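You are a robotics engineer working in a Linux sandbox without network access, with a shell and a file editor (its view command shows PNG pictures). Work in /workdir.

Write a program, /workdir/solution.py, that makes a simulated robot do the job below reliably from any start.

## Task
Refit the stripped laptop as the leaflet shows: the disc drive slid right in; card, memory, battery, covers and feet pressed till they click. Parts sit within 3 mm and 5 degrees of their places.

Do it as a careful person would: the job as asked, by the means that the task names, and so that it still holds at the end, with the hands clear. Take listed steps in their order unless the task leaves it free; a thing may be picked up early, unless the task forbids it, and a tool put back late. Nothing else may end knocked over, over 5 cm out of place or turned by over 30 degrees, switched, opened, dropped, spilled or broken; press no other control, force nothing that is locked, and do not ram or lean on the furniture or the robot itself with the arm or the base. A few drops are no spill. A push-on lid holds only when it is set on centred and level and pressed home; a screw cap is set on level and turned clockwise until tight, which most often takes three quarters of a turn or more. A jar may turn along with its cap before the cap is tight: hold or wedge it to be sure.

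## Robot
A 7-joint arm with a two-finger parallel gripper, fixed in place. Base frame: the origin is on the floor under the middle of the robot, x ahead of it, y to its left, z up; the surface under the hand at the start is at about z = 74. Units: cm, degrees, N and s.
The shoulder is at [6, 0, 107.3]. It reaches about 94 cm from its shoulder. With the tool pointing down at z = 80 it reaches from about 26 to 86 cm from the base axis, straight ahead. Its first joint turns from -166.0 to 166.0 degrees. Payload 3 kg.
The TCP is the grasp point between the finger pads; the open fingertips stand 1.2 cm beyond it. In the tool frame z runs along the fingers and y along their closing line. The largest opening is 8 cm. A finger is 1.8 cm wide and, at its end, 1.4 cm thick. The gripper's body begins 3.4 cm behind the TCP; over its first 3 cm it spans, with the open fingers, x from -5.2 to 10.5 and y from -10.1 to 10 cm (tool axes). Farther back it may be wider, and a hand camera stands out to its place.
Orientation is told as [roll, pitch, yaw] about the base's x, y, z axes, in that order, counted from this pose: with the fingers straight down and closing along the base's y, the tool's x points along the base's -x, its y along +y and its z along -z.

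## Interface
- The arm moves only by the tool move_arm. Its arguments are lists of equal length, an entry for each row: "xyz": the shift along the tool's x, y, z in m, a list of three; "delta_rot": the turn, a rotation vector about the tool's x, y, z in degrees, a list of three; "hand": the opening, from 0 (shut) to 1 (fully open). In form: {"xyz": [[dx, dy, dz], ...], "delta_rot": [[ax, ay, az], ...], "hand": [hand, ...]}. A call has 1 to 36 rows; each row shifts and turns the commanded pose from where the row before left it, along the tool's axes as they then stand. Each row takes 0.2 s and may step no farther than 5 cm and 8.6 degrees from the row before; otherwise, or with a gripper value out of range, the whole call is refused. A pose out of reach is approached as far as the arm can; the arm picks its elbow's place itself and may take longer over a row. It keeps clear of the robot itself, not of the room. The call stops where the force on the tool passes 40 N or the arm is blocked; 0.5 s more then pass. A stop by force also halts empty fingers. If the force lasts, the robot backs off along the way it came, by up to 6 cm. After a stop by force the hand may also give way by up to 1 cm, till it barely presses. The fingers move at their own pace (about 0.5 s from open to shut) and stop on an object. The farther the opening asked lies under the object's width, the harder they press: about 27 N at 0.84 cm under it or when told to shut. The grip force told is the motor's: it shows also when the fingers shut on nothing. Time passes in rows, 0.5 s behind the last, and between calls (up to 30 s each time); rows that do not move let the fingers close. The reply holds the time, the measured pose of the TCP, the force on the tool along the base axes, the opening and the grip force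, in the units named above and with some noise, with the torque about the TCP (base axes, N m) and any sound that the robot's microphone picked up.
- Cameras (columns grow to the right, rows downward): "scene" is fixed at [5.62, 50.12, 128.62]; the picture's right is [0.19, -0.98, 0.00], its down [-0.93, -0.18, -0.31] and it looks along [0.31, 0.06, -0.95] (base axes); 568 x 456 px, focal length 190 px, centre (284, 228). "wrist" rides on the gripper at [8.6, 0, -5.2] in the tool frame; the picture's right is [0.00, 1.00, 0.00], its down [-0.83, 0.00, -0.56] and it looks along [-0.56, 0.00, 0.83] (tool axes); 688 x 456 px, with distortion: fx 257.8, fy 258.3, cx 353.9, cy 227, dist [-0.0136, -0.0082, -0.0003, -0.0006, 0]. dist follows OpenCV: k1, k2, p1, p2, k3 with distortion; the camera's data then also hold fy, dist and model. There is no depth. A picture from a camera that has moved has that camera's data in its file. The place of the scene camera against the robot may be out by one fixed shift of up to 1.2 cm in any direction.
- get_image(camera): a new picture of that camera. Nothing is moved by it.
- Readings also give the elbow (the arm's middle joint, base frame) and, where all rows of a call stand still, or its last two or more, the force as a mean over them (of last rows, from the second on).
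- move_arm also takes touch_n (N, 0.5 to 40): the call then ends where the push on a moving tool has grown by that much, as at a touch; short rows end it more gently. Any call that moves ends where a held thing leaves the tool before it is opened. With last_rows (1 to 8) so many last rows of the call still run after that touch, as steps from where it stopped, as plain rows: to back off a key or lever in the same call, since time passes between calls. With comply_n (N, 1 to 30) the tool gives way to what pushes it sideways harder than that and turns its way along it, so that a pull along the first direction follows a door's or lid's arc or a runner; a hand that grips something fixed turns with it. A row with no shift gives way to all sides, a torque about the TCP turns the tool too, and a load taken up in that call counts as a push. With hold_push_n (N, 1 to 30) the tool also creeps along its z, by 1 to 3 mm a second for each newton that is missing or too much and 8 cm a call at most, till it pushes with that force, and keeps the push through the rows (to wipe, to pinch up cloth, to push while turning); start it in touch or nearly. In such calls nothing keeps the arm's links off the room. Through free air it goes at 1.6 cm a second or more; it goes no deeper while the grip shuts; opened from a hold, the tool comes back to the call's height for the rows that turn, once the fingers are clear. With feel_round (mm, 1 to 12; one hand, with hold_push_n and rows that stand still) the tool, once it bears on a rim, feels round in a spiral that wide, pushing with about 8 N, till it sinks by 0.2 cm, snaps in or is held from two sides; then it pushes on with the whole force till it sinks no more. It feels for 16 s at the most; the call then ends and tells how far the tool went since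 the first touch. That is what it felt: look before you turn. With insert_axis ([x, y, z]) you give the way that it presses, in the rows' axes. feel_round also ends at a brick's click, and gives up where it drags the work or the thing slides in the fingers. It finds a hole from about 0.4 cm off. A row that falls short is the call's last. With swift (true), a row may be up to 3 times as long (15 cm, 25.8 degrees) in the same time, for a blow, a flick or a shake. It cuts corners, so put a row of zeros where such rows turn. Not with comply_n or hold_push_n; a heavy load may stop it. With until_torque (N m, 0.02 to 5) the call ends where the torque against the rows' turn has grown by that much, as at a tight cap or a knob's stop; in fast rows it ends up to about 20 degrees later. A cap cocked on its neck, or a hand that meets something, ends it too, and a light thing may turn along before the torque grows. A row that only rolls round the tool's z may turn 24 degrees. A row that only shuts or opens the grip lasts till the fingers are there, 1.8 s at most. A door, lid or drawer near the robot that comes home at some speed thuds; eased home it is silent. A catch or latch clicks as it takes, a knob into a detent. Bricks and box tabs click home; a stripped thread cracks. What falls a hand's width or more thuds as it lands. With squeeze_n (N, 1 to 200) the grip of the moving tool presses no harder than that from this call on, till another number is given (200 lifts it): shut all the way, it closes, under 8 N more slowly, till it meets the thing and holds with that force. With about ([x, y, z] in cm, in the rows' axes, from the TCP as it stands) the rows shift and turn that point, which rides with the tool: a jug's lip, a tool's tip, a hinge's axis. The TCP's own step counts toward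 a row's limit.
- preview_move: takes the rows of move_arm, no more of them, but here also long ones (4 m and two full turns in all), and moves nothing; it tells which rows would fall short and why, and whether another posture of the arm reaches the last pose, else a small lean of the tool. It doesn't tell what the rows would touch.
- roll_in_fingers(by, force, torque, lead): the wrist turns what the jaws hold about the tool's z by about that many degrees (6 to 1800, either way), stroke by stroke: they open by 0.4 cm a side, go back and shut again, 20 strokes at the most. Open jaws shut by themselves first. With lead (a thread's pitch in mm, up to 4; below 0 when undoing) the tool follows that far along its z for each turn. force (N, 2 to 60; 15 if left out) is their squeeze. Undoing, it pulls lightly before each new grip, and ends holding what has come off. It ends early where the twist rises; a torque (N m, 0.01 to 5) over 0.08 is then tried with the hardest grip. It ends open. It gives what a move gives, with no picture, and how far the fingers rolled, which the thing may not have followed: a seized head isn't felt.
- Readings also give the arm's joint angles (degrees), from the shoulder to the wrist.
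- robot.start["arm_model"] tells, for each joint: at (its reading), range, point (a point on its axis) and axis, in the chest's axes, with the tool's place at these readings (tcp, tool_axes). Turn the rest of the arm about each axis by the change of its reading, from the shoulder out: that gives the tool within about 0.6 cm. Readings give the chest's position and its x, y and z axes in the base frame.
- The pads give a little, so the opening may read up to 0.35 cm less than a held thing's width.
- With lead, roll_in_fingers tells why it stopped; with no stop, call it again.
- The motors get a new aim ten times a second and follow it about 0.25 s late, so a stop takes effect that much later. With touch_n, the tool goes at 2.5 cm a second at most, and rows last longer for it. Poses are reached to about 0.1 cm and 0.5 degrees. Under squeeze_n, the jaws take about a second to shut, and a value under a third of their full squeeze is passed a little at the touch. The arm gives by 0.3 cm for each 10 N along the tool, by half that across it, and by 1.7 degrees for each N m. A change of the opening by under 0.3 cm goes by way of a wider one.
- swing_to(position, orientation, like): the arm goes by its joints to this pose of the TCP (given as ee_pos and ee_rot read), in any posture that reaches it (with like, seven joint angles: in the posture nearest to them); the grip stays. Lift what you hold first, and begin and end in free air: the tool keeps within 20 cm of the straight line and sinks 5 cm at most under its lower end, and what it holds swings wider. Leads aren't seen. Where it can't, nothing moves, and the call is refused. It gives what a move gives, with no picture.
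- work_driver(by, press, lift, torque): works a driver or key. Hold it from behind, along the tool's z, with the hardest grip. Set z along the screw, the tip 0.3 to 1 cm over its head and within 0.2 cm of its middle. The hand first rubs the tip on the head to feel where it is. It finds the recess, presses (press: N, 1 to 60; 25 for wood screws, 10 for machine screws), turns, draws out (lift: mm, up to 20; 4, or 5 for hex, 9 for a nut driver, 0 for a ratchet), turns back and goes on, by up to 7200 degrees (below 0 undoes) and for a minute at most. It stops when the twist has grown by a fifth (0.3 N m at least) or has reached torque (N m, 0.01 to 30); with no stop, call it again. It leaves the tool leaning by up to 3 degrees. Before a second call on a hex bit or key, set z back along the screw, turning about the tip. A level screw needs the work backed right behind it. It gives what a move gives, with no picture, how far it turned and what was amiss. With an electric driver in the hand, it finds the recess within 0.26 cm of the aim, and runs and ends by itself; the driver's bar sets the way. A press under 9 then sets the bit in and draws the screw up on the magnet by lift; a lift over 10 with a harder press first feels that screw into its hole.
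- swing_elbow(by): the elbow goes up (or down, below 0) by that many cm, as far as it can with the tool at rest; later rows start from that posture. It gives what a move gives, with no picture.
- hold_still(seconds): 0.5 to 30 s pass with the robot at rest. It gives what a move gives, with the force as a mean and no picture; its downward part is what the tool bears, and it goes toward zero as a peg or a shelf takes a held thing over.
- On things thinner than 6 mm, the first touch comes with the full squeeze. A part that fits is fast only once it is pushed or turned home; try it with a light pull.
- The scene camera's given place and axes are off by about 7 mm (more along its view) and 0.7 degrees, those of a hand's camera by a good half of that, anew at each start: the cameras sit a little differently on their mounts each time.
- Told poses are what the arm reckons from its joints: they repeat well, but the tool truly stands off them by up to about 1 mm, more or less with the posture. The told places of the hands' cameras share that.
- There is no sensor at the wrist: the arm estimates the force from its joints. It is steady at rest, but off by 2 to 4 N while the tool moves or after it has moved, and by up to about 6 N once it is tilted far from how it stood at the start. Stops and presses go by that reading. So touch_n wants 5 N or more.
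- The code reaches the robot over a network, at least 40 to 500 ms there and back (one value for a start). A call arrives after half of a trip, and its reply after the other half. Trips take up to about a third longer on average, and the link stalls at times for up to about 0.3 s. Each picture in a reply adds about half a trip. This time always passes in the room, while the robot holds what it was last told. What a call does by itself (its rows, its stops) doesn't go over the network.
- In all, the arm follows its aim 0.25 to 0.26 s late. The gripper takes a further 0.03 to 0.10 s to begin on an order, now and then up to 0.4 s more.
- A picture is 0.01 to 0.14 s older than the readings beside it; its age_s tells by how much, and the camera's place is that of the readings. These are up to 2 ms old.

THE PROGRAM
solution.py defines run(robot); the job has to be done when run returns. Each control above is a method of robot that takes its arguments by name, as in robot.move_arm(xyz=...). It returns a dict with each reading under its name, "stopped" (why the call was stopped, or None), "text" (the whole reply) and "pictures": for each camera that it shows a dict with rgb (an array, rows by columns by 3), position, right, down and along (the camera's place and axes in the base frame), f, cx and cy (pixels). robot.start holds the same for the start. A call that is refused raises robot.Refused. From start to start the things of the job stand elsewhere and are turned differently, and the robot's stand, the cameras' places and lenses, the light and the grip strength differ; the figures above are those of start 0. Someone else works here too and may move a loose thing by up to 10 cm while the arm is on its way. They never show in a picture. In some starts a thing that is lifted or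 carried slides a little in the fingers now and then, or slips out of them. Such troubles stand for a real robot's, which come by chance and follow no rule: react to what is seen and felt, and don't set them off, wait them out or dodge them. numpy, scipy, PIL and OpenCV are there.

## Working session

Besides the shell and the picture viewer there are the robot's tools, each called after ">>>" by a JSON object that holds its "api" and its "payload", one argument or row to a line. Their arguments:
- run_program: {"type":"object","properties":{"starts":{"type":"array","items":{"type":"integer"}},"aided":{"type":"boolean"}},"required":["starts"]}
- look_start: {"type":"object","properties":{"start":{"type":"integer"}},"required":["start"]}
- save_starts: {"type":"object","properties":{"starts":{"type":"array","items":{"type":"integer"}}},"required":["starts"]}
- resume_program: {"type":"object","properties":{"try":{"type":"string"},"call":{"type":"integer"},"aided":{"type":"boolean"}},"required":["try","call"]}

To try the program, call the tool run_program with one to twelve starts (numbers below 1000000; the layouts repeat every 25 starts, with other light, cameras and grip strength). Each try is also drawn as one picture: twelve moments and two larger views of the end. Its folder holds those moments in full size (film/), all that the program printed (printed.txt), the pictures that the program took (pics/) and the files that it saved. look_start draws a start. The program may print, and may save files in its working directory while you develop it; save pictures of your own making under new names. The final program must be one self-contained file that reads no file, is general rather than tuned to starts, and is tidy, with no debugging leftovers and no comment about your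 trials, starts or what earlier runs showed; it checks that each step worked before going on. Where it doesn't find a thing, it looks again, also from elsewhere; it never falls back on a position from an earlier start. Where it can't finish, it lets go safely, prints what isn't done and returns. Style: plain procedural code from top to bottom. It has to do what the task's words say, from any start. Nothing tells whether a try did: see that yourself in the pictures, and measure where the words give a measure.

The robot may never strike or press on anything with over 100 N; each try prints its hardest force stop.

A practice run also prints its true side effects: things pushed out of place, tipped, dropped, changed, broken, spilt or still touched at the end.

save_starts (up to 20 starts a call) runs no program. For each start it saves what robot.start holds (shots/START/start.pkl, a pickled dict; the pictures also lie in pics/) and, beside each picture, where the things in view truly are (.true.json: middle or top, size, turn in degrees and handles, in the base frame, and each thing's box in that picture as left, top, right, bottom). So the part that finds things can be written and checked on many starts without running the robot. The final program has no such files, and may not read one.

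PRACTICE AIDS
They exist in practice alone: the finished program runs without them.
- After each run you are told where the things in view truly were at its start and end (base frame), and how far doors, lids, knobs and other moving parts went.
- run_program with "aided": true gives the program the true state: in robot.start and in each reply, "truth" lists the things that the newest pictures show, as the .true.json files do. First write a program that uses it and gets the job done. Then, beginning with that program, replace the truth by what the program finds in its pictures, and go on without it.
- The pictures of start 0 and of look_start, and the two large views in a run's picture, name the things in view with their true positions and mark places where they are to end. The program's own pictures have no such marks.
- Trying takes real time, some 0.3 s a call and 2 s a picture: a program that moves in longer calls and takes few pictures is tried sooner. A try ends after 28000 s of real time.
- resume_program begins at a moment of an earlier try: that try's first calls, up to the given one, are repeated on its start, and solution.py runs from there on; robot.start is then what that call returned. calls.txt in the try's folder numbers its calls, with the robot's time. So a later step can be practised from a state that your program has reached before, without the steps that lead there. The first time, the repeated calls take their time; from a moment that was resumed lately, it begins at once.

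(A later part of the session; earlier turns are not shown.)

```bash
cd /workdir && cat src/40_find.py src/50_pick.py
```

```text
# ---------------------------------------------------------------- what lies where

def seat_of(job, part):
    return job["laptop"] @ part["seat"]


def at_seat(job, part):
    return length(gap(part["pose"], seat_of(job, part))[:2]) < 2


def place_of(job, part):
    return seat_of(job, part) if part["fitted"] else part["pose"]


def parts_besides(job, part):
    return [(SHAPES[other["name"]], place_of(job, other)) for other in job["parts"]
            if other is not part and place_of(job, other) is not None]


def twins_of(job, part):
    return [(thing, T) for thing, T in parts_besides(job, part) if thing is SHAPES[part["name"]]]


def things_besides(job, part):
    return [(SHAPES["laptop"], job["laptop"])] + parts_besides(job, part)


def middle_of(name, T):
    solids = SHAPES[name]["solids"]
    return apply(T, (solids[:, 0].min(0) + solids[:, 1].max(0)) / 2)


def corners_of(name, T):
    return apply(T, np.concatenate([np.array(np.meshgrid(*ends.T)).reshape(3, -1).T for ends in SHAPES[name]["solids"]]))


def ground_under(job, part, point):
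    """How high over the bench the things besides the part stand at this point."""
    heights = [0.15]
    for thing, T in things_besides(job, part):
        local = apply(inverse(T), point)
        for low, high in thing["solids"]:
            if np.all(local[:2] > low[:2] - 0.1) and np.all(local[:2] < high[:2] + 0.1):
                heights.append(apply(T, [*local[:2], high[2]])[2] - job["laptop"][2, 3])
    return max(heights)


def hand_points(narrow, wide):
    """Points on the hand, each with the room it needs, while the fingers go between two openings."""
    fingers = np.r_[grid(np.linspace(-0.9, 0.9, 9), np.linspace(narrow / 2 + 0.03, wide / 2 + 1.47, 12), TIP, 0.0),
                    grid((-0.9, 0, 0.9), np.linspace(narrow / 2 + 0.03, wide / 2 + 1.55, 4), (0.3, -0.7), 0.0),
                    grid((-1, 0, 1), wide / 2 + 2.8, -2.4, 0.3)]
    wrist = [(7 * np.cos(a), 7 * np.sin(a), z, 1.5) for a in np.arange(12) * np.pi / 6 for z in (-15, -20, -25, -30)]
    return np.r_[fingers, fingers * [1, -1, 1, 1], grid(np.linspace(-4, 3.2, 7), np.linspace(-10, 10, 17), (-3.6, -8, -12), 0.6),
                 grid(np.linspace(7.5, 10.5, 4), np.linspace(-2.2, 2.2, 5), (-4, -8), 0.6), wrist]


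def hand_clear(job, tool, narrow, wide, things):
    """Whether the hand at this pose keeps off the bench, the leaflet and the things, and out from under them."""
    points = hand_points(narrow, wide)
    points, room = apply(tool, points[:, :3]), points[:, 3]
    if np.any(points[:, 2] - 1.5 * room < job["laptop"][2, 3] - 0.1):
        return False
    if job["leaflet"] is not None:
        x, y, z = apply(inverse(job["leaflet"]), points).T
        if np.any((np.abs(x) < 21.4 + room) & (y < 30 + room) & (z < 0.4 + room)):
            return False
    for thing, T in things:
        local = apply(inverse(T), points)[:, None]
        low, high = thing["solids"][:, 0] - [0, 0, 2], thing["solids"][:, 1]
        if np.any(np.minimum(local - low, high - local).min(2) > -room[:, None]):
            return False
    return True


def look_at(job, point, side=0.0, height=CRUISE, pitch=0.0):
    """A view of the point from as nearly over it as the hand can go, turned by side from the arm's direction."""
    toward, attempts = bearing(job, point), 0
    for ahead, left, extra in sorted(grid(np.arange(-18, 16, 3), np.arange(-9, 10, 3), (0, -30, 30)),
                                     key=lambda place: length(place / [1, 1, 5])):
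        position = apply(pose([point[0], point[1], job["laptop"][2, 3] + height], toward), [ahead, left, 0])
        tool = hand_at(position, toward + side + extra, pitch)
        x, y, z = apply(inverse(tool @ job["mount"]), point)
        if (33.5 < radius(job, backed(tool, 21)[:3, 3]) < 76 and abs(x) < 0.7 * z and -0.55 * z < y < 0.6 * z
                and hand_clear(job, raised(tool, -1), 8, 8, [])):
            attempts += 1
            if travel(job, tool) or attempts == 3:
                break
    move(job, rest=1, opening=8)
    return look(job)


def find_laptop(job):
    """Finds the laptop in the room's picture or by looking round, and calibrates the hand's camera on it."""
    laptop, level, bounds = SHAPES["laptop"], pose([0, 0, BENCH + 3.2]), (-60, 105, -100, 100)
    scene = make_view(job["robot"].start["pictures"]["scene"])
    plan = chart([classify(scene, white_of([scene]))], level, bounds, 0.7)
    plan["layers"][np.linalg.norm(plan["points"][..., :2], axis=2) < 24] = 0
    hints = [T for _, T in candidates(laptop, plan, 6) if 25 < radius(job, T[:3, 3]) < 75][:2]
    places = [(bearing(job, T[:3, 3]), np.clip(radius(job, T[:3, 3]) - 4, 40, 52), side) for T in hints for side in (0, 35)]
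    places += [(bearing(job, job["tool"][:3, 3]) + turned, 46, 0) for turned in (0, 35, -35, 70, -70, 105, -105)]
    for toward, distance, side in places:
        if not travel(job, hand_at(apply(pose([*job["shoulder"][:2], BENCH + 18], toward), [distance, 0, 0]), toward + side, 12)):
            continue
        views = [look(job)]
        roughs = [T for _, T in candidates(laptop, chart(views, level, bounds, 0.7), 1)] + hints
        roughs = [colour_fit(laptop, T, views, [0.7, 0.7, 0.1, 0.1, 0.1, 3]) for T in roughs]
        guesses = [T @ pose(yaw=yaw) for T in roughs for yaw in (0, -2, 2)]
        found, support, colours = best_fit(laptop, guesses, views, [0.8, 0.8, 0.8, 0.5, 0.5, 2])
        if support > 0.4 and colours > 0.55:
            break
    else:
        return False
    job["laptop"] = pose([*found[:2, 3], BENCH], yaw_of(found))
    for point, side in (([7, -3, 0], -80), ([5, -2, 0], 0), ([1, -3, 0], 80)):
        views.append(look_at(job, apply(job["laptop"], point), side, 9))
    mount_from_fingers(job, views)
    job["laptop"] = best_fit(laptop, [job["laptop"]], views, [1.2, 1.2, 0.5, 0.05, 0.05, 2])[0]
    views[0] = look_at(job, job["laptop"][:3, 3], 0, 15, 20)
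    job["laptop"] = calibrate(job, views, job["laptop"])
    job["views"] = views
    return True


def track_laptop(job, views, blockers):
    """Brings the laptop's pose up to date, for it lies loose on the bench; tells whether the views show it."""
    laptop = dict(SHAPES["laptop"])
    for part in job["parts"]:
        if part["fitted"] and part["name"] == "vented cover":
            laptop["points"] = np.r_[laptop["points"], apply(part["seat"], SHAPES[part["name"]]["points"])]
            laptop["tangents"] = np.r_[laptop["tangents"], SHAPES[part["name"]]["tangents"]]
    found, support = fit(laptop, job["laptop"], views, [0.3, 0.3, 0.03, 0.01, 0.01, 1], blockers)
    if support < 0.45:
        guesses = [job["laptop"] @ pose(yaw=yaw) for yaw in np.arange(-6, 6.1, 1.5)]
        found, support, _ = best_fit(laptop, guesses, views, [1.5, 1.5, 0.03, 0.01, 0.01, 2], blockers)
    if support > 0.35:
        job["laptop"] = pose(found[:3, 3], yaw_of(found))
    return support > 0.35


def find_leaflet(job, views):
    leaflet, lean = SHAPES["leaflet"], turn([63, 0, 0])
    poses = np.array([job["laptop"] @ pose([x, y, 0], yaw) @ lean
                      for x, y, yaw in grid(np.arange(-24, 25, 1.5), np.arange(14, 42), (-5, 0, 5))])
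    rough = colour_fit(leaflet, poses[np.argmax(likeness(leaflet, poses, views))], views, [1, 1, 0.01, 0.1, 0.1, 4])
    guesses = [moved(rough, [0, 0, 0, 0, 0, yaw]) for yaw in np.arange(-5, 5.1, 0.7)]
    found, _, colours = best_fit(leaflet, guesses, views, [1.2, 1.2, 0.01, 0.03, 0.03, 3])
    if colours > 0.62:
        job["leaflet"] = found
    return colours > 0.62


def pin_down(job, part, T, views):
    """The part's exact pose near T, and how sure that is: about 0.7 for a good match, under 0.45 for none."""
    name, middle = part["name"], middle_of(part["name"], T)
    beneath = ground_under(job, part, middle)
    thing = in_clutter(SHAPES[name]) if beneath > 0.5 else SHAPES[name]
    views = sorted(views, key=lambda view: -in_sight(view, apply(T, thing["points"]), []).mean()
                   / length(view["camera"][:3, 3] - middle))[:3]
    if name == "foot":
        lies = (np.eye(4), pose([0, 0.8, 0.7]) @ turn([90, 0, 0]), pose([-0.8, 0, 1.2]) @ turn([0, 90, 0]))
        on_stand = beneath < 0.5 and middle[2] > job["laptop"][2, 3] + 1.8
        ground = job["laptop"][2, 3] + (1.4 if on_stand else beneath)
        guesses = [pose([*middle[:2], ground], yaw) @ lie for yaw in range(0, 180, 12) for lie in lies]
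        guesses += [T] * int(0.1 < middle[2] - ground < 1.6)
        slack = [1.0, 1.0, 0.2, 0.5, 0.5, 8]
    else:
        tilt = 15 if name in ("processor", "card", "memory") else 8 if beneath > 0.5 else 4
        turns = range(0, TURNS.get(name, 360), {"processor": 90, "card": 90, "drive": 45}.get(name, 180))
        spread = np.array([0.5, 0.5, 0.6, tilt, tilt, 10])
        guesses = [T] + [colour_fit(thing, turn(T[:3, 2] * yaw, middle) @ T, views, spread) for yaw in turns]
        best = guesses[np.argmax(likeness(thing, np.array(guesses), views))]
        for x, y in ((0, 0), (2, 0), (-2, 0), (0, 2), (0, -2)):
            guesses.append(colour_fit(thing, pose(best[:3, 3], yaw_of(best)) @ turn([x * tilt, y * tilt, 0]), views, spread / 2))
        slack = [0.4, 0.4, 0.4, tilt / 2, tilt / 2, 5]
    found, support, colours = best_fit(thing, guesses, views, slack, things_besides(job, part))
    if name == "foot":
        found = max((found @ roll for roll in FOOT_ROLLS), key=lambda other: round(other[:3, 2] @ T[:3, 2]))
    middle = middle_of(name, found)
    taken = any(length((middle - middle_of(name, twin))[:2]) < 1.3 for _, twin in twins_of(job, part))
    if taken or not -0.2 < middle[2] - job["laptop"][2, 3] < 5.4:
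        return found, 0.0
    return found, support ** 0.65 * colours ** 0.35


def find_part(job, part, views, cluttered=False, best=0.45):
    """Seeks the part in the views: on the free bench, leaving out what other things account for, or else on top of them.

    It takes a find that is surer than the best so far, and tells how sure the best is then.
    """
    name, thing = part["name"], in_clutter(SHAPES[part["name"]]) if cluttered else SHAPES[part["name"]]
    known = [] if job["leaflet"] is None else [(SHAPES["leaflet"], job["leaflet"])]
    unexplained = without(views, known + (twins_of(job, part) if cluttered else things_besides(job, part)))
    roughs = []
    for height in (1.8, 3.0) if cluttered else (0.2 if name in ("foot", "battery") else 1.2,):
        plan = chart(unexplained, raised(job["laptop"], height + thing["spots"][0][0][0, 2]), (-66, 56, -24, 42), 0.3)
        roughs += candidates(thing, plan, 16 if name == "foot" else 5)
    for score, rough in sorted(roughs, key=lambda rough: -rough[0]):
        if score > 0.25 and best < 0.68:
            found, sure = pin_down(job, part, rough, views)
            sure -= 0.05 * cluttered + 0.15 * sum(length(middle_of(name, found) - point) < 1.0 for point in part["not at"])
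            if sure > best:
                part["pose"], best = found, sure
    return best


def survey(job, side=0.0):
    """Looks the bench over, on all sides of the laptop, and finds the leaflet on the way; gives the views."""
    views = job.pop("views", []) + [look_at(job, apply(job["laptop"], [0, 6, 0]), side, 14)]
    job["white"] = white_of(views) if job["white"] is None else job["white"]
    views = [classify(view, job["white"]) for view in views]
    if not find_leaflet(job, views) and job["leaflet"] is None:
        views += [look_at(job, apply(job["laptop"], [x, 4, 0]), -x, 16, -8) for x in (-12, 12)]
        find_leaflet(job, views)
    for x, y, pitch in ((-28, 6, 10), (-44, -8, 15), (0, -14, 25), (30, -10, 20), (41, -4, 20), (33, 9, 8)):
        views.append(look_at(job, apply(job["laptop"], [x, y, 0]), side, 14, pitch))
    find_leaflet(job, views)
    return views


def find_parts(job):
    """Finds the loose parts; first those large ones whose markings could pass for small parts."""
    views = survey(job)
    for part in sorted(job["parts"], key=lambda part: ("drive", "vented cover", part["name"]).index(part["name"])):
        find_part(job, part, views)


def search(job, part, near):
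    """Looks for a part that isn't where it was: first round that point, then over the whole bench from two sides."""
    part["pose"], sure = None, 0.42
    for side in (None, -25, 25):
        views = survey(job, side) if side else [look_at(job, near, turned, 13, 20) for turned in (-35, 35)]
        for cluttered in (False, True):
            sure = find_part(job, part, views, cluttered, sure)
            if sure > 0.57:
                return True
    return part["pose"] is not None


def stand_edges(job, views, point):
    """Points on the top edges of the blue stands round this point: sharp steps on which two views agree at that height."""
    x, y = np.meshgrid(np.arange(-12, 12, 0.1), np.arange(-12, 12, 0.1))
    points = apply(pose([*point[:2], job["laptop"][2, 3] + 1.3], yaw_of(job["laptop"])), np.stack([x, y, 0 * x], -1))
    steps = []
    for view in views:
        pixels = project(view, points)
        blue = cv2.erode(sample(view["colours"][..., COLOURS.index("blue")].copy(), pixels), np.ones((7, 7))) > 120
        for slope, size in zip(np.gradient(np.log(sample(view["image"], pixels)[..., 2] + 60)), ((9, 1), (1, 9))):
            slope, across = np.abs(cv2.blur(slope, size)), np.ones(size)
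            sharp = (slope - 1.5 * cv2.morphologyEx(slope, cv2.MORPH_OPEN, across)) * blue
            crest = cv2.dilate(sharp * (slope == cv2.dilate(slope, across[:3, :3])), np.ones((3, 3)))
            steps.append(cv2.erode(crest, across[:5, :5].T))
    return points[np.minimum(steps[:2], steps[2:]).max(0) > 0.007]


def locate(job, part):
    """Measures a loose part's pose in two close views, searching for it if need be; tells whether it was found."""
    for _ in range(3):
        if part["pose"] is None and not search(job, part, job["tool"][:3, 3]):
            return False
        middle = middle_of(part["name"], part["pose"])
        faint = part["name"] == "foot" and ground_under(job, part, middle) > 0.5
        height = 12 if faint else np.clip(np.ptp(SHAPES[part["name"]]["points"][:, 0]), CRUISE, 12)
        views = [look_at(job, middle, side, height, 2 * (height - CRUISE)) for side in (-40, 40)]
        part["pose"], sure = pin_down(job, part, part["pose"], views)
        if sure > (0.4 if part["placed"] and at_seat(job, part) else 0.55):
            job["stands"] = stand_edges(job, views, middle)
            return True
        part["pose"] = None
        part["not at"].append(middle)
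    return False


# ---------------------------------------------------------------- picking up

def ease_of(job, tool):
    """How easily the arm brings the tool down to this pose: from 0, not at all, to 7."""
    return posture(job, *way_down(job, backed(tool, 2.2), CRUISE), tool)[1]


def alike(job, part):
    """The poses that the part may as well be taken to lie in: the one turned least from its seat, and more for a foot."""
    off = wrap(yaw_of(part["pose"]) - yaw_of(job["laptop"]))
    poses = [part["pose"] @ pose(yaw=wrap(off, TURNS.get(part["name"], 360)) - off)]
    if part["name"] == "foot":
        poses.append(poses[0] @ pose(yaw=180))
        if 45 < tilt_of(part["pose"]) < 135 and not part["placed"]:
            poses += [T @ FOOT_ROLLS[2] for T in poses]
    return poses


def entry_height(part):
    """A height over the seat at which the part is clear of the seat's walls."""
    return 2.1 if part["name"] == "battery" else 1.0 if part["name"] == "disk" else 0.8


def room_to_open(job, part, tool, breadth, margin):
    """Whether fingers that hold the part at this pose can open by the margin, with room to spare from other parts."""
    return (hand_clear(job, raised(tool, -0.02), breadth, breadth + margin, [(SHAPES["laptop"], job["laptop"])])
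            and hand_clear(job, raised(tool, -0.08), breadth - 0.3, breadth + margin + 0.6, parts_besides(job, part)))


def release_height(job, part, grasp, breadth, margin=0.3):
    """How far over its seat the fingers have room to let go of the part; None if they can't bring it near enough."""
    for lift in np.arange(0, 1.3, 0.04):
        if room_to_open(job, part, raised(seat_of(job, part) @ grasp, lift), breadth, margin):
            return lift
    return None


def grasps(job, part, T):
    """Ways to grip the part at this pose: each with a cost, the pose, a label, the tool's pose in its frame, and the width.

    A part is carried in a full grip; one that lies at its seat is better taken by the fingertips, to set it deeper.
    """
    ways, inverted = [], part["name"] == "foot" and tilt_of(T) > 135
    depth_cost, leeway = 1 if at_seat(job, part) and not inverted else 10, LEEWAY.get(part["name"], 0)
    for rank, (x, y, tip, yaw, breadth) in enumerate(GRIPS[part["name"]]):
        for flip, short, aside in grid((0, 180), (0, 0.25, 0.5), sorted({0, leeway, -leeway})):
            place = pose([x, y, 0], yaw) @ pose([aside, 0, 0], flip)
            slope = np.degrees(np.arcsin(np.clip((T @ place)[2, 1], -1, 1)))
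            label = (rank, aside, short)
            failures = sum(2 * (other[:2] == label[:2]) + (other[0] == rank) + (other == label) for other in part["tried"])
            for roll in {0.0, -slope / 2, -slope} if 3 < abs(slope) < 42 else {0.0}:
                for pitch in (47, -47) if inverted else (0, 10, -10, 20, -20, 30, -30, 38, 47, -47):
                    height = tip + short + 0.9 * abs(np.sin(np.radians(pitch))) - breadth / 2 * abs(np.sin(np.radians(roll)))
                    grasp = place @ turn([roll, 0, 0]) @ backed(hand_at([0, 0, height], 0, pitch), TIP)
                    cost = rank + abs(pitch) / 8 + abs(roll) / 4 + short * depth_cost + 4 * (aside != 0) + 1.5 * failures
                    ways.append((cost, T, label, FOOT_ROLLS[2] @ grasp if inverted else grasp, breadth))
    return ways


def crowding(job, tool, narrow, wide):
    """A cost for the edges of stands that the fingers would come down on."""
    x, y, z = apply(inverse(tool), job["stands"]).T
    return min(16, np.sum((np.abs(x) < 0.95) & (np.abs(y) > narrow / 2 + 0.1) & (np.abs(y) < wide / 2 + 1.5) & (z < TIP - 0.1)))


def choose_grasp(job, part):
    """The best grip that is in reach and clear of other things, if possible one that also serves at the seat."""
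    things = things_besides(job, part)
    floor = min(corners_of(part["name"], part["pose"])[:, 2].min(), job["laptop"][2, 3] + 0.45)
    best, best_cost = None, np.inf
    ways = [way for T in alike(job, part) for way in grasps(job, part, T)]
    for cost, T, label, grasp, breadth in sorted(ways, key=lambda way: way[0]):
        tool, seated = T @ grasp, seat_of(job, part) @ grasp
        openings = [min(8, breadth + margin) for margin in (1.8, 1.0, 0.6, 0.3) if cost < best_cost]
        for extra, opening in sorted({(1 / (wide - breadth) + crowding(job, tool, breadth, wide), wide) for wide in openings}):
            lowest = apply(tool, grid((-0.9, 0.9), (-opening / 2 - 1.35, opening / 2 + 1.35), TIP))[:, 2].min()
            if (cost + extra < best_cost and lowest > floor - 0.06
                    and hand_clear(job, tool, breadth, opening + 0.2 * (opening - breadth), things)):
                here = ease_of(job, tool)
                if here:
                    there, lift = ease_of(job, seated), release_height(job, part, grasp, breadth)
                    twist = max(abs(wrap(yaw_of(end @ FLIP) - bearing(job, end[:3, 3]))) for end in (tool, seated))
                    total = cost + extra + twist / 400 + (7 - here) / 6
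                    total += 14 if lift is None or not there else 4 * lift / entry_height(part) + (7 - there) / 6
                    if total < best_cost:
                        best, best_cost, part["pose"] = (label, grasp, breadth, opening), total, T
                break
    return best


def refit(job, part, T, views, slack):
    return fit(SHAPES[part["name"]], T, views, slack, things_besides(job, part))


def grip(job, part, label, grasp, breadth, opening):
    """Goes down to the part, checking that it is still there, and shuts the fingers; tells whether they hold it."""
    hover = backed(part["pose"] @ grasp, 2.4)
    part["tried"].append(label)
    if not travel(job, hover, part["pose"] @ grasp) or not move(job, hover, step=1.0, opening=opening, rest=1):
        return False
    found, support = refit(job, part, part["pose"], [look(job)], [0.1, 0.1, 0.01, 0.1, 0.1, 0.7])
    if support < 0.35:
        part["tried"].pop()
        return False
    part["pose"], target, spare = found, found @ grasp, 0.5 - label[1]
    among_stands = min(2.2, job["laptop"][2, 3] + 1.7 + TIP - target[2, 3])
    if ease_in(job, target, target[:3, 2], max(0.55 + spare / 2, among_stands), give=0.15) < 0.33 + spare / 2:
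        if (job["aim"] - job["tool"])[:3, 3] @ target[:3, 2] > 0.06:
            move(job, backed(job["tool"], 0.03))
        hold = inverse(job["tool"]) @ found
        hold[1, 3] = inverse(grasp)[1, 3]
        if not move(job, rest=3, opening=0):
            move(job, backed(job["tool"], -0.1), rest=3)
        if part["name"] == "foot" and breadth < width(job) < 1.7:
            part["pose"] = found @ FOOT_ROLLS[1]
        elif 0.75 * breadth - 0.2 < width(job) < breadth + 0.15:
            job.update({"held": part, "hold": hold, "held width": width(job), "held support": 0.5})
            part["tried"].pop()
            return True
        if width(job) < 0.2 and len(part["tried"]) > 1:
            part["not at"].append(middle_of(part["name"], found))
            part["pose"] = None
        move(job, rest=2, opening=opening)
    move(job, backed(job["tool"], 2.5), step=0.6)
    return False


def holding(job):
    """Whether the part is still in the fingers; if it has slipped out, its place is no longer known."""
    if job["hold"] is not None and width(job) < min(0.2, job["held width"] / 2):
        job["hold"] = job["held"]["pose"] = None
    return job["hold"] is not None


def track_held(job, part, view):
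    """Brings the part's pose in the hand up to date, for it may slide there; tells whether it is still held well."""
    if not holding(job):
        return False
    thing, axes = SHAPES[part["name"]], view["tool"][:3, :3]
    found, support = fit(thing, view["tool"] @ job["hold"], [view], [0.15, 0.08, 0.04, 0.4, 2, 1], axes=axes)
    if support < 0.8 * job["held support"]:
        guesses = [view["tool"] @ pose([x, 0, z]) @ turn([0, pitch, 0], [0, 0, 1]) @ job["hold"]
                   for x, z, pitch in grid(np.arange(-1.2, 1.3, 0.3), (-0.5, -0.25, 0, 0.25), (-24, -16, -8, 0, 8, 16, 24))]
        fits = [fit(thing, T, [view], [0.3, 0.1, 0.2, 3, 6, 2], axes=axes) for T in guesses]
        gains = [better - support - 0.012 * length(gap(found, other)[3:]) for other, better in fits]
        if max(gains) > (0.3 if part["name"] == "foot" else 0.08):
            found, support = fits[np.argmax(gains)]
    job["hold"], job["held support"], part["pose"] = inverse(view["tool"]) @ found, support, found
    return support > 0.25 and abs(width(job) - job["held width"]) < 0.7


def let_go(job):
    """Eases off, opens the fingers a little and draws them off the part."""
    if job["aim"][2, 3] < job["tool"][2, 3] - 0.15:
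        move(job, raised(job["aim"], job["tool"][2, 3] - job["aim"][2, 3] - 0.08), step=0.3)
    move(job, rest=2, opening=width(job) + 0.52)
    move(job, backed(job["aim"], 2.2), step=0.4)
    job["hold"] = None


def pick_up(job, part):
    choice = choose_grasp(job, part) if locate(job, part) else None
    if choice is None or not grip(job, part, *choice):
        return False
    move(job, raised(job["aim"], 2.0), step=0.5)
    return track_held(job, part, look(job))


def set_aside(job, part):
    """Sets the held part down, as upright as the hand allows, to take a better grip.

    It goes on the laptop's flat left half; a foot, which hardly shows there, goes on the drive's empty stand.
    """
    things, leans = things_besides(job, part), (0, 8, -8, 16, -16, 24, -24)
    spots = [(-9.7, -0.5, 3.2), (-9.7, -7, 3.2), (-9.7, 3.5, 3.2)]
    if part["name"] == "foot":
        spots, leans = [BEFORE_BAY], leans + (98, -98, 106, -106, 114, -114)
    for lean, yaw, number in sorted(grid(leans, np.arange(-180, 180, 30), range(len(spots))),
                                    key=lambda way: abs(way[0]) + abs(way[1]) / 100 + way[2]):
        if not holding(job):
            return
        T = job["laptop"] @ pose(yaw=yaw) @ turn(inverse(job["hold"])[:3, 1] * lean)
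        T[:3, 3] += apply(job["laptop"], spots[number]) - middle_of(part["name"], T)
        corners = apply(inverse(job["laptop"]), corners_of(part["name"], T))
        tool = T @ inverse(job["hold"])
        tips = apply(inverse(job["laptop"]) @ tool, grid((-0.9, 0.9), (-width(job) / 2 - 1.8, width(job) / 2 + 1.8), TIP))
        tool = raised(tool, spots[number][2] + 0.03 - min(corners[:, 2].min(), tips[:, 2].min()))
        if np.ptp(corners[:, 0]) < 11 and hand_clear(job, tool, width(job), width(job) + 0.8, things) and travel(job, tool):
            ease_in(job, tool, DOWN, 0.55, give=0.12)
            break
    else:
        move(job, raised(job["aim"], job["laptop"][2, 3] + TIP - job["aim"][2, 3]), step=0.3, touch_n=6)
    if holding(job):
        part["pose"], part["tried"] = job["tool"] @ job["hold"], []
        let_go(job)
```

```bash
cd /workdir && cat src/60_place.py src/70_drive.py src/90_run.py; cat dev/mkd.sh dev/sh.sh; cat dev/dbg.py
```

```text
# ---------------------------------------------------------------- fitting

def seating(job, part):
    """The tool's pose that seats the held part, and the height over it at which the fingers can let go, if any."""
    grasp = inverse(job["hold"])
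    return seat_of(job, part) @ grasp, release_height(job, part, grasp, width(job), 0.25)


def line_up(job, part):
    """Looks at the held part and the laptop together, and gives the seating that follows from that."""
    view = look(job)
    if not track_held(job, part, view) or not track_laptop(job, [view], parts_besides(job, None)):
        return None, None
    return seating(job, part)


def put_in(job, part):
    """Lowers the held part into its seat, feeling round if it catches, and lets go; tells whether it got that far."""
    goal, lift = seating(job, part)
    if lift is None or not travel(job, goal):
        return False
    goal, lift = line_up(job, part)
    for x, y in ((0, 0), (0, 0), (0.12, 0), (-0.12, 0), (0, 0.1), (0, -0.1), (0.25, 0), (-0.25, 0), (0, 0)):
        if lift is not None:
            hover = raised(goal, max(entry_height(part), lift + 0.2) + 0.1)
            move(job, hover, step=0.5, rest=1, touch_n=8 if job["aim"][2, 3] > hover[2, 3] else 40)
            goal, lift = line_up(job, part)
        if lift is None:
            return False
        part["placed"], goal = True, pose(pose(yaw=yaw_of(goal @ FLIP))[:3, :2] @ [x, y]) @ goal
        beyond = 0.28 if part["name"] in CLICKS and not lift else 0.0
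        left = ease_in(job, goal, DOWN, max(entry_height(part), lift + 0.2), lift - beyond, give=0.25)
        if part["clicked"] or left < max(lift + 0.14, entry_height(part) - 0.7) or not holding(job):
            break
    let_go(job)
    part["pose"] = seat_of(job, part)
    return True


def inspect(job, part):
    """How far the part is off its seat, in two close views: three shifts and three turns, or None if it isn't there."""
    views = [look_at(job, middle_of(part["name"], seat_of(job, part)), side) for side in (-50, 50)]
    track_laptop(job, views, parts_besides(job, None))
    thing, seat = in_clutter(SHAPES[part["name"]]), seat_of(job, part)
    size = np.ptp(thing["points"], axis=0)
    guesses = [seat @ pose([0, 0, z]) @ turn(np.degrees([x / size[1], y / size[0], 0])) for z, x, y in
               ((0, 0, 0), (0.3, 0, 0), (0.6, 0, 0), (0.2, 0.4, 0), (0.2, -0.4, 0), (0.2, 0, 0.4), (0.2, 0, -0.4))]
    fits = [refit(job, part, T, views, [0.2, 0.2, 0.2, 4, 4, 3]) for T in guesses + [pin_down(job, part, seat, views)[0]]]
    colours = likeness(thing, np.array([T for T, _ in fits]), views)
    found, support = fits[np.argmax([support for _, support in fits] + colours)]
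    if support < 0.35:
        return None
    part["pose"] = found
    return gap(np.eye(4), inverse(seat) @ found)


def press(job, part, give):
    """Presses on the part's middle with the shut fingers; till it clicks, they rub it toward its seat and round it.

    A battery that lies right down without a click has missed its catch, and is drawn back to where it can be gripped.
    """
    top = SHAPES[part["name"]]["solids"][:2, 1, 2].max() + 0.03
    tools = [seat_of(job, part) @ hand_at([0, 0, top + TIP], GRIPS[part["name"]][0][3] + flip) for flip in (0, 180)]
    tool = max(tools, key=lambda tool: ease_of(job, tool))
    off = gap(seat_of(job, part), part["pose"])[:3]
    rub = [(0, 1.1)] if part["name"] == "battery" and off[2] < 0.2 else [(0, 0), *circle(0, 0, 0.25)[::4], (0, 0)]
    if travel(job, tool) and move(job, rest=2, opening=0):
        ease_in(job, pose(off * [1, 1, 0]) @ tool, DOWN, max(0.0, off[2]) + 0.5, -give, give)
        for shift in rub:
            if not part["clicked"]:
                depth = tool[2, 3] - job["tool"][2, 3] + min(give, 0.5)
                move(job, pose(job["laptop"][:3, :2] @ shift) @ raised(tool, -depth), step=0.1)
        move(job, job["tool"], raised(job["tool"], 2.5), step=0.5)


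def secure(job, part):
    """Checks that the part sits right and has clicked if it is to, pressing it where it lies in its seat but isn't home."""
    for give in (0.45, 0.7, None) if part["name"] in CLICKS else (0.15, 0.2, None):
        if part["clicked"]:
            return True
        off = inspect(job, part)
        if off is None or length(off[:2]) > 0.5 or length(off[3:5]) > 18 or abs(off[5]) > 6:
            return False
        if part["name"] not in CLICKS and off[2] < 0.13 and length(off[:2]) < 0.2 and length(off[3:]) < 2.5:
            return True
        if part["name"] == "foot" and give != 0.45 and off[2] < 0.12:
            part["pose"] = part["pose"] @ FOOT_ROLLS[2]
            return False
        if give:
            press(job, part, give)
    return False


def fit_part(job, part):
    """Fetches the part, sets it into its seat and secures it; starts afresh from wherever it lies if that fails."""
    if part["name"] == "battery" and not part["placed"]:
        park_battery(job, part)
    if part["placed"] and secure(job, part):
        return True
    for _ in range(TRIES):
        if pick_up(job, part) and put_in(job, part) and secure(job, part):
            return True
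        if holding(job):
            set_aside(job, part)
    return False



def park_battery(job, part):
    """Lays the battery into its open bay a little behind its seat, to be taken by its top edges and pressed home."""
    seat = part["seat"]
    part["seat"] = pose([0, 0.9, 0]) @ seat
    for _ in range(TRIES):
        if pick_up(job, part) and put_in(job, part):
            break
        if holding(job):
            set_aside(job, part)
    part.update(seat=seat, placed=False)


# ---------------------------------------------------------------- the disc drive

def drag(job, part, point, path):
    """Presses the open fingertips on the drive at this point of its top and slides it through the level poses of the path."""
    start, things = part["pose"], things_besides(job, part)
    height = job["laptop"][2, 3] + BEFORE_BAY[2] if tilt_of(start) > 3 else start[2, 3]
    levels = [pose([*T[:2, 3], height], yaw_of(T)) for T in [start] + path]
    best, best_ease = None, 0.0
    for yaw in range(0, 360, 30):
        touch = pose([*point, 1.28], yaw) @ turn([0, 3, 0]) @ hand_at([-0.7, 0, TIP], 0)
        tools = [T @ touch for T in levels[:-1:1 + len(levels) // 8] + levels[-1:]]
        if all(hand_clear(job, tool, 8, 8.6, things) for tool in tools):
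            ease = posture(job, *way_down(job, tools[0], CRUISE), *tools)[1] / (1 + abs(touch[:2, 1] @ point))
            if ease > best_ease:
                best, best_ease, hold = tools, ease, inverse(touch)
    if best is None or not travel(job, *best) or not move(job, rest=1, opening=8):
        return False
    ease_in(job, best[0], DOWN, 0.3, -0.45, give=0.3)
    way = [raised(T @ inverse(hold), job["tool"][2, 3] - best[0][2, 3] - 0.42) for T in levels]
    for _ in range(6):
        if move(job, *way, step=0.45):
            break
        way = way[np.argmin([length(gap(job["tool"], tool)) for tool in way]):]
    part["pose"] = job["tool"] @ hold
    move(job, raised(job["tool"], 2), step=0.5)
    return True


def line_up_drive(job, part):
    """Slides the drive to where it has room to turn, turns it, and brings it before its bay.

    It turns while it slides round in small loops, for its stand then hardly resists the turn.
    """
    yaw = wrap(yaw_of(part["pose"]) - yaw_of(job["laptop"]))
    clear, before = job["laptop"] @ pose(BEFORE_BAY), job["laptop"] @ pose([-24.6, -3.8, 0])
    if tilt_of(part["pose"]) > 3:
        uphill = part["pose"][2, :2] / length(part["pose"][2, :2])
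        return drag(job, part, 2.5 * uphill, [clear @ pose(yaw=yaw)])
    if abs(yaw) < 6:
        return drag(job, part, np.zeros(2), [before])
    loops = [clear @ pose([0.6 * np.cos(a / 4.5), 1.2 * np.sin(a / 4.5), 0], a) for a in np.linspace(yaw, 0, int(abs(yaw) / 3) + 2)]
    return drag(job, part, np.zeros(2), loops + [before]) or drag(job, part, np.zeros(2), loops[:len(loops) // 2])


def start_drive(job, part):
    """Slides one far corner of the drive into the bay and against its wall, and then the other."""
    corners = ((-17.3, -9.65, 3), (-16.3, -9.7, 3), (-16.2, -10.15, 3), (-16.0, -10.12, 0), (-14.8, -9.98, 0))
    path = [job["laptop"] @ pose([x, y, 0], yaw) @ pose([-6.67, 6.38, 0]) for x, y, yaw in corners]
    return drag(job, part, np.array([-2.5, 0.0]), path)


def push_drive(job, part):
    """Pushes on the drive's front plate with the sides of the fingers; tells whether it is home then."""
    front = apply(inverse(job["laptop"]) @ part["pose"], [-6.67, 0, 0])[0]
    for yaw in (0, 180):
        first, last = (job["laptop"] @ hand_at([x, -3.6, 1.8 + TIP], yaw) for x in (front - 1.6, -18.12))
        if travel(job, first, last) and move(job, raised(first, 1.8), step=1.0, opening=1.2):
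            if not move(job, first, step=0.3, touch_n=6):
                return False
            ease_in(job, last, job["laptop"][:3, 0], 0.4, -0.12, give=0.12)
            pushed = job["tool"]
            move(job, pose(-0.7 * job["laptop"][:3, 0]) @ pushed, step=0.4)
            part["pose"] = part["pose"] @ pose([apply(inverse(part["pose"]), pushed[:3, 3])[0] + 7.57, 0, 0])
            views = [look_at(job, apply(job["laptop"], [-18, -3.6, 2]), side, 8) for side in (-90, -20)]
            track_laptop(job, views, parts_besides(job, None))
            part["pose"], support = refit(job, part, part["pose"], views, [0.2, 0.05, 0.02, 0.1, 0.1, 0.2])
            return support > 0.3 and length(gap(seat_of(job, part), part["pose"])[:2]) < 0.22
    return False


def fit_drive(job, part):
    """Takes the drive a step nearer home each time, going by where it is seen to lie."""
    for _ in range(2 * TRIES):
        if not locate(job, part):
            return False
        if length((inverse(job["laptop"]) @ part["pose"])[:2, 3] - [-20, -3.6]) < 6:
            views = [look_at(job, apply(job["laptop"], [-17, -3.6, 2]), side, 10) for side in (-75, 0)]
            track_laptop(job, views, parts_besides(job, None))
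            part["pose"] = refit(job, part, part["pose"], views, [0.2, 0.2, 0.05, 0.3, 0.3, 1])[0]
        off = gap(np.eye(4), inverse(seat_of(job, part)) @ part["pose"])
        if off[0] < -15.5 or abs(off[1]) > 1 or length(off[3:]) > 5:
            line_up_drive(job, part)
        elif off[0] < -12:
            start_drive(job, part)
        elif push_drive(job, part):
            return True
    return False


# ---------------------------------------------------------------- the job

def run(robot):
    job = begin(robot)
    if not find_laptop(job):
        print("Not done: the laptop wasn't found.")
        return
    find_parts(job)
    for _ in range(2 * len(STEPS)):
        part = next((part for part in job["parts"] if not part["fitted"]), None)
        if part is None or not (fit_drive(job, part) if part["name"] == "drive" else fit_part(job, part)):
            break
        part["fitted"] = True
    look_at(job, job["laptop"][:3, 3], 0, 18, 20)
    missing = [part["name"] for part in job["parts"] if not part["fitted"]]
    print("Not fitted: " + ", ".join(missing) + "." if missing else "All parts are fitted.")
#!/bin/bash
cd /workdir; cat src/*.py dev/dbg.py > solution.py; echo "$1" >> solution.py; python3 -m py_compile solution.py; date
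#!/bin/bash
# usage: sh.sh run pattern-of-start lines : short log from a section on
awk -v p="$2" '$0~p{f=1} f' /workdir/runs/$1*/log.txt | grep -E "=====|pin |grasp|held|ease_in|no travel|heard|-> (grip|put_in|inspect|locate|search)|set_aside|press" | sed -E 's/np.float64//g; s/ +/ /g; s/\[ /[/g' | cut -c1-130 | awk '/pin /{n++; if(n>2) next} !/pin /{n=0} {print}' | head -${3:-40}


# ======== debug layer
import pickle,time,os,sys,traceback
np.set_printoptions(suppress=True,linewidth=220,precision=2)
_BASE=['stopped','text','time','ee_pos','ee_rot','contact_force','torque','gripper_width','gripper_force','joint angles','elbow',"joints allow a turn about the tool's z of",'chest position','chest axes','truth','pictures','mean force','stops so far','arm_model']
_D=dict(n=0,depth=0,log=None,job=None,sum=[],t0=time.time())
def _log(*a): print('  '*_D['depth']+' '.join(str(x) for x in a),file=_D['log'],flush=True)
def _rel(T):
    R=inverse(_D['job']['laptop'])@T;return np.r_[R[:3,3],gap(np.eye(4),pose(yaw=-yaw_of(R))@R)[3:5],yaw_of(R)]
def _fmt(x):
    if isinstance(x,np.ndarray) and x.shape==(4,4): return str(_rel(x if x[2,2]>-.3 else x@FLIP))
    if isinstance(x,dict): return x.get('name','v%s'%x.get('id','') if 'image' in x else '')
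    if isinstance(x,(list,tuple)): return '('+','.join(_fmt(i) for i in x[:5])+')'
    if isinstance(x,(float,np.floating)): return '%.2f'%x
    return str(x)
class _R:
    def __init__(s,r): s.r=r;s.start=r.start;s.Refused=r.Refused
    def __getattr__(s,n):
        def f(**k):
            try: r=getattr(s.r,n)(**k)
            except s.r.Refused as e: _log('REFUSED',n,str(e)[:200]);raise
            _D['n']+=1;_D['last']=r
            if 'left the tool' in str(r.get('stopped'))+r['text']: _D['sum'].append('SLIP#%d'%_D['n'])
            if 'limit at' in str(r.get('stopped')): _D['sum'].append('FORCE#%d'%_D['n'])
            if r.get('heard'): _D['sum'].append(r['heard'])
            if time.time()-_D['t0']>LIMIT: raise SystemExit('time limit')
            ex=[(a[:40],str(v)[:110]) for a,v in r.items() if a not in _BASE]+([r['stopped'][:80]] if r.get('stopped') and n!='move_arm' else [])
            if n!='get_image' and(n=='move_arm' or ex):
                L=_D['job']['laptop'];_log('#%d'%_D['n'],n[:2],'t%.0f'%r['time'],_rel(tool_of(r)@FLIP),'F',(np.array(r.get('mean force',r['contact_force']))@L[:3,:3]).round(1),'w',r['gripper_width'],*ex)
            return r
        return f
def _wrap(name,args=True):
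    g=globals()[name]
    def f(*a,**k):
        if args:_log(name,*[_fmt(x) for x in a[1:]]);_D['depth']+=1
        h0=_D['job']['hold']
        try: r=g(*a,**k)
        finally: _D['depth']-=args
        job=_D['job']
        if name=='track_held' and job['hold'] is not None and h0 is not None and (length(gap(h0,job['hold'])[:3])>.22 or length(gap(h0,job['hold'])[3:])>4): _D['sum'].append('slid#%d%s'%(_D['n'],gap(h0,job['hold'])[[0,2,4]].round(2).tolist()))
        if name=='track_held' and job['hold'] is None: _log('LOST')
        elif name=='track_held': _log('held',gap(np.eye(4),FLIP@job['hold']@pose(yaw=-yaw_of(FLIP@job['hold']))),'yaw %.1f'%yaw_of(FLIP@job['hold']),'s %.2f'%job['held support'],'at',_fmt(a[1]['pose']),_fmt(a[2]),r)
        elif name=='track_laptop': _log('laptop',job['laptop'][:3,3],'%.2f'%yaw_of(job['laptop']),'s %.2f'%_D['sup'],_fmt(a[1]),r)
        elif name=='choose_grasp': _log('grasp',None if r is None else (r[0],_fmt(a[1]['pose']@r[1]),r[3],'lift',release_height(job,a[1],r[1],r[2])))
        elif name=='pin_down': _log('pin',a[1]['name'],_fmt(r),_fmt(a[3]) if len(a[3])<4 else '')
        elif name=='ease_in': _log('ease_in',_fmt(a[1]),a[3:],'left %.2f'%r)
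        else: _log('->',name,_fmt(r))
        if name in('grip','put_in','press','set_aside','search','inspect','line_up_drive','start_drive','push_drive'): _D['sum'].append(name[:4]+('' if r is True or r is np.True_ or name in('press','set_aside') else ':'+','.join('%.2g'%round(x,2) for x in r) if isinstance(r,np.ndarray) else ':'+_fmt(r)))
        return r
    globals()[name]=f
for _n in('find_laptop','survey','search','locate','grip','set_aside','put_in','inspect','press','line_up_drive','start_drive','push_drive'):_wrap(_n)
for _n in('track_held','track_laptop','choose_grasp','pin_down','find_leaflet','refit','ease_in'):_wrap(_n,False)
_fit=fit
def fit(*a,**k):
    r=_fit(*a,**k);_D['sup']=r[1];return r
_travel=travel
def travel(job,T,*l):
    r=_travel(job,T,*l)
    _D['nt']=0 if r else _D.get('nt',0)+1
    if not r:_log('no travel',_fmt(T),job['reading']['stopped'],job['reading']['joint angles'])
    if _D['nt']>8: raise SystemExit('too many failed travels')
    return r
_look=look
def look(job):
    v=_look(job);v['id']=_D['n']
    pickle.dump(dict(view={k:x for k,x in v.items() if k not in('image','colours','blockers')},rgb=cv2.imencode('.png',np.asarray(_D['last']['pictures']['wrist']['rgb'],np.uint8))[1],width=width(job),truth=_D['last'].get('truth'),job={k:x for k,x in job.items() if k not in('robot','views','reading')}),open('v%d.pkl'%_D['n'],'wb'))
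    return v
def run(robot):
    _D['log']=open('log.txt','w');robot=_R(robot);t0=time.time()
    if RESUME:
        job=pickle.load(open(RESUME,'rb'));_D['n']=job.pop('n');job['robot']=robot;_D['job']=job
        for p,(n,s) in zip(job['parts'],STEPS): p['seat']=pose(s)
    else:
        job=_D['job']=begin(robot)
        if not find_laptop(job): print('NO LAPTOP');return
        find_parts(job);_log('parts',*['\n   %s %s'%(p['name'],_fmt(p['pose'])) for p in job['parts']])
    for _ in range(26):
        todo=[(i,part) for i,part in enumerate(job['parts']) if not(part['fitted'] or part.get('skipped') or (ONLY and i not in ONLY))]
        if not todo: break
        i,part=todo[0]
        job['reading']={k:v for k,v in job['reading'].items() if k!='pictures'}
        pickle.dump(dict({k:x for k,x in job.items() if k!='robot'},n=_D['n']),open('job%d_%d.pkl'%(i,_D['n']),'wb'))
        _log('=====',i,part['name'],'call',_D['n']);_D['sum']=[];n0=_D['n']
        part['fitted']=fit_drive(job,part) if part['name']=='drive' else fit_part(job,part)
        part['skipped']=not part['fitted']
        if VERBOSE or not part['fitted'] or len(_D["sum"])>(7 if part["name"]=="battery" else 5) or any(w[:4] in('slid','SLIP','FORC','sear') for w in _D['sum']): print(i,part['name'],n0,'OK' if part['fitted'] else 'FAILED',*_D['sum'][:14])
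        if not part['fitted'] and not GO_ON: break
    look_at(job,job['laptop'][:3,3],0,18,20)
    print('fitted',sum(bool(p['fitted']) for p in job['parts']),'clicks',sum(p['clicked'] for p in job['parts']),'calls',_D['n'],'t',job['reading']['time'],'real %.0f'%(time.time()-t0),'L',job['laptop'][:3,3],'%.2f'%yaw_of(job['laptop']))
_run=run
def run(robot):
    try: _run(robot)
    except Exception as e: print('CRASH',repr(e),[(f.name,f.lineno) for f in traceback.extract_tb(e.__traceback__) if f.name!='f'][2:])
LIMIT=900;RESUME=None;ONLY=None;GO_ON=True;VERBOSE=True
```

```bash
cd /workdir && sed -i 's/0.5 - label\[1\]/0.5 - label[2]/' src/50_pick.py && grep -n "label\[2\]" src/50_pick.py && cat dev/cg.py && ls runs | tail -30
```

```text
105:    part["pose"], target, spare = found, found @ grasp, 0.5 - label[2]
# usage: cg.py run:index[:view] ... : replays locate's end and choose_grasp
exec(open('/workdir/dev/eng.py').read())
import re
from multiprocessing import Pool
def one(arg):
    cv2.setNumThreads(1)
    run,i,*n=arg.split(':');i=int(i)
    have=sorted(int(os.path.basename(f)[1:-4]) for f in glob.glob(f'runs/{run}/v*.pkl'))
    n0=int(n[0])-1 if n else int(glob.glob(f'runs/{run}/job{i}_*')[0][:-4].split('_')[-1]);ns=[k for k in have if k>n0][:2]
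    vs=[load(run,k) for k in ns];job=vs[0]['job'];p=job['parts'][i];p['tried']=[]
    p['pose'],s=pin_down(job,p,p['pose'],vs);T=p['pose'];o=[]
    for E in (np.zeros((0,3)),stand_edges(job,vs,T[:3,3])):
        job['stands']=E;p['pose']=T;t=time.time();r=choose_grasp(job,p)
        o.append('None' if r is None else '%s %s o%.1f l%s c%d'%(np.array(r[0]),rel(job,p['pose']@r[1]@FLIP)[3:].round(0),r[3],np.round(release_height(job,p,r[1],r[2]) if release_height(job,p,r[1],r[2]) is not None else -1,2),crowding(job,p['pose']@r[1],r[2],r[3])))
    return '%s %s %s %.0fs'%(arg[9:],p['name'],o[0]+(' => '+o[1] if o[1]!=o[0] else ''),time.time()-t)
with Pool(2) as P:
    for r in P.imap(one,sys.argv[1:]):
        if '=>' in r or not os.environ.get('Q'): print(re.sub(' +',' ',r),flush=True)
025_start0
025_start6
026_start0
026_start16
026_start19
026_start3
027_start0
028_start0
029_start0
030_start101
030_start102
030_start105
030_start107
030_start108
030_start109
030_start110
030_start117
031_start106
031_start111
031_start112
031_start113
031_start114
031_start115
031_start118
031_start120
031_start121
031_start122
031_start123
031_start124
032_start114
```

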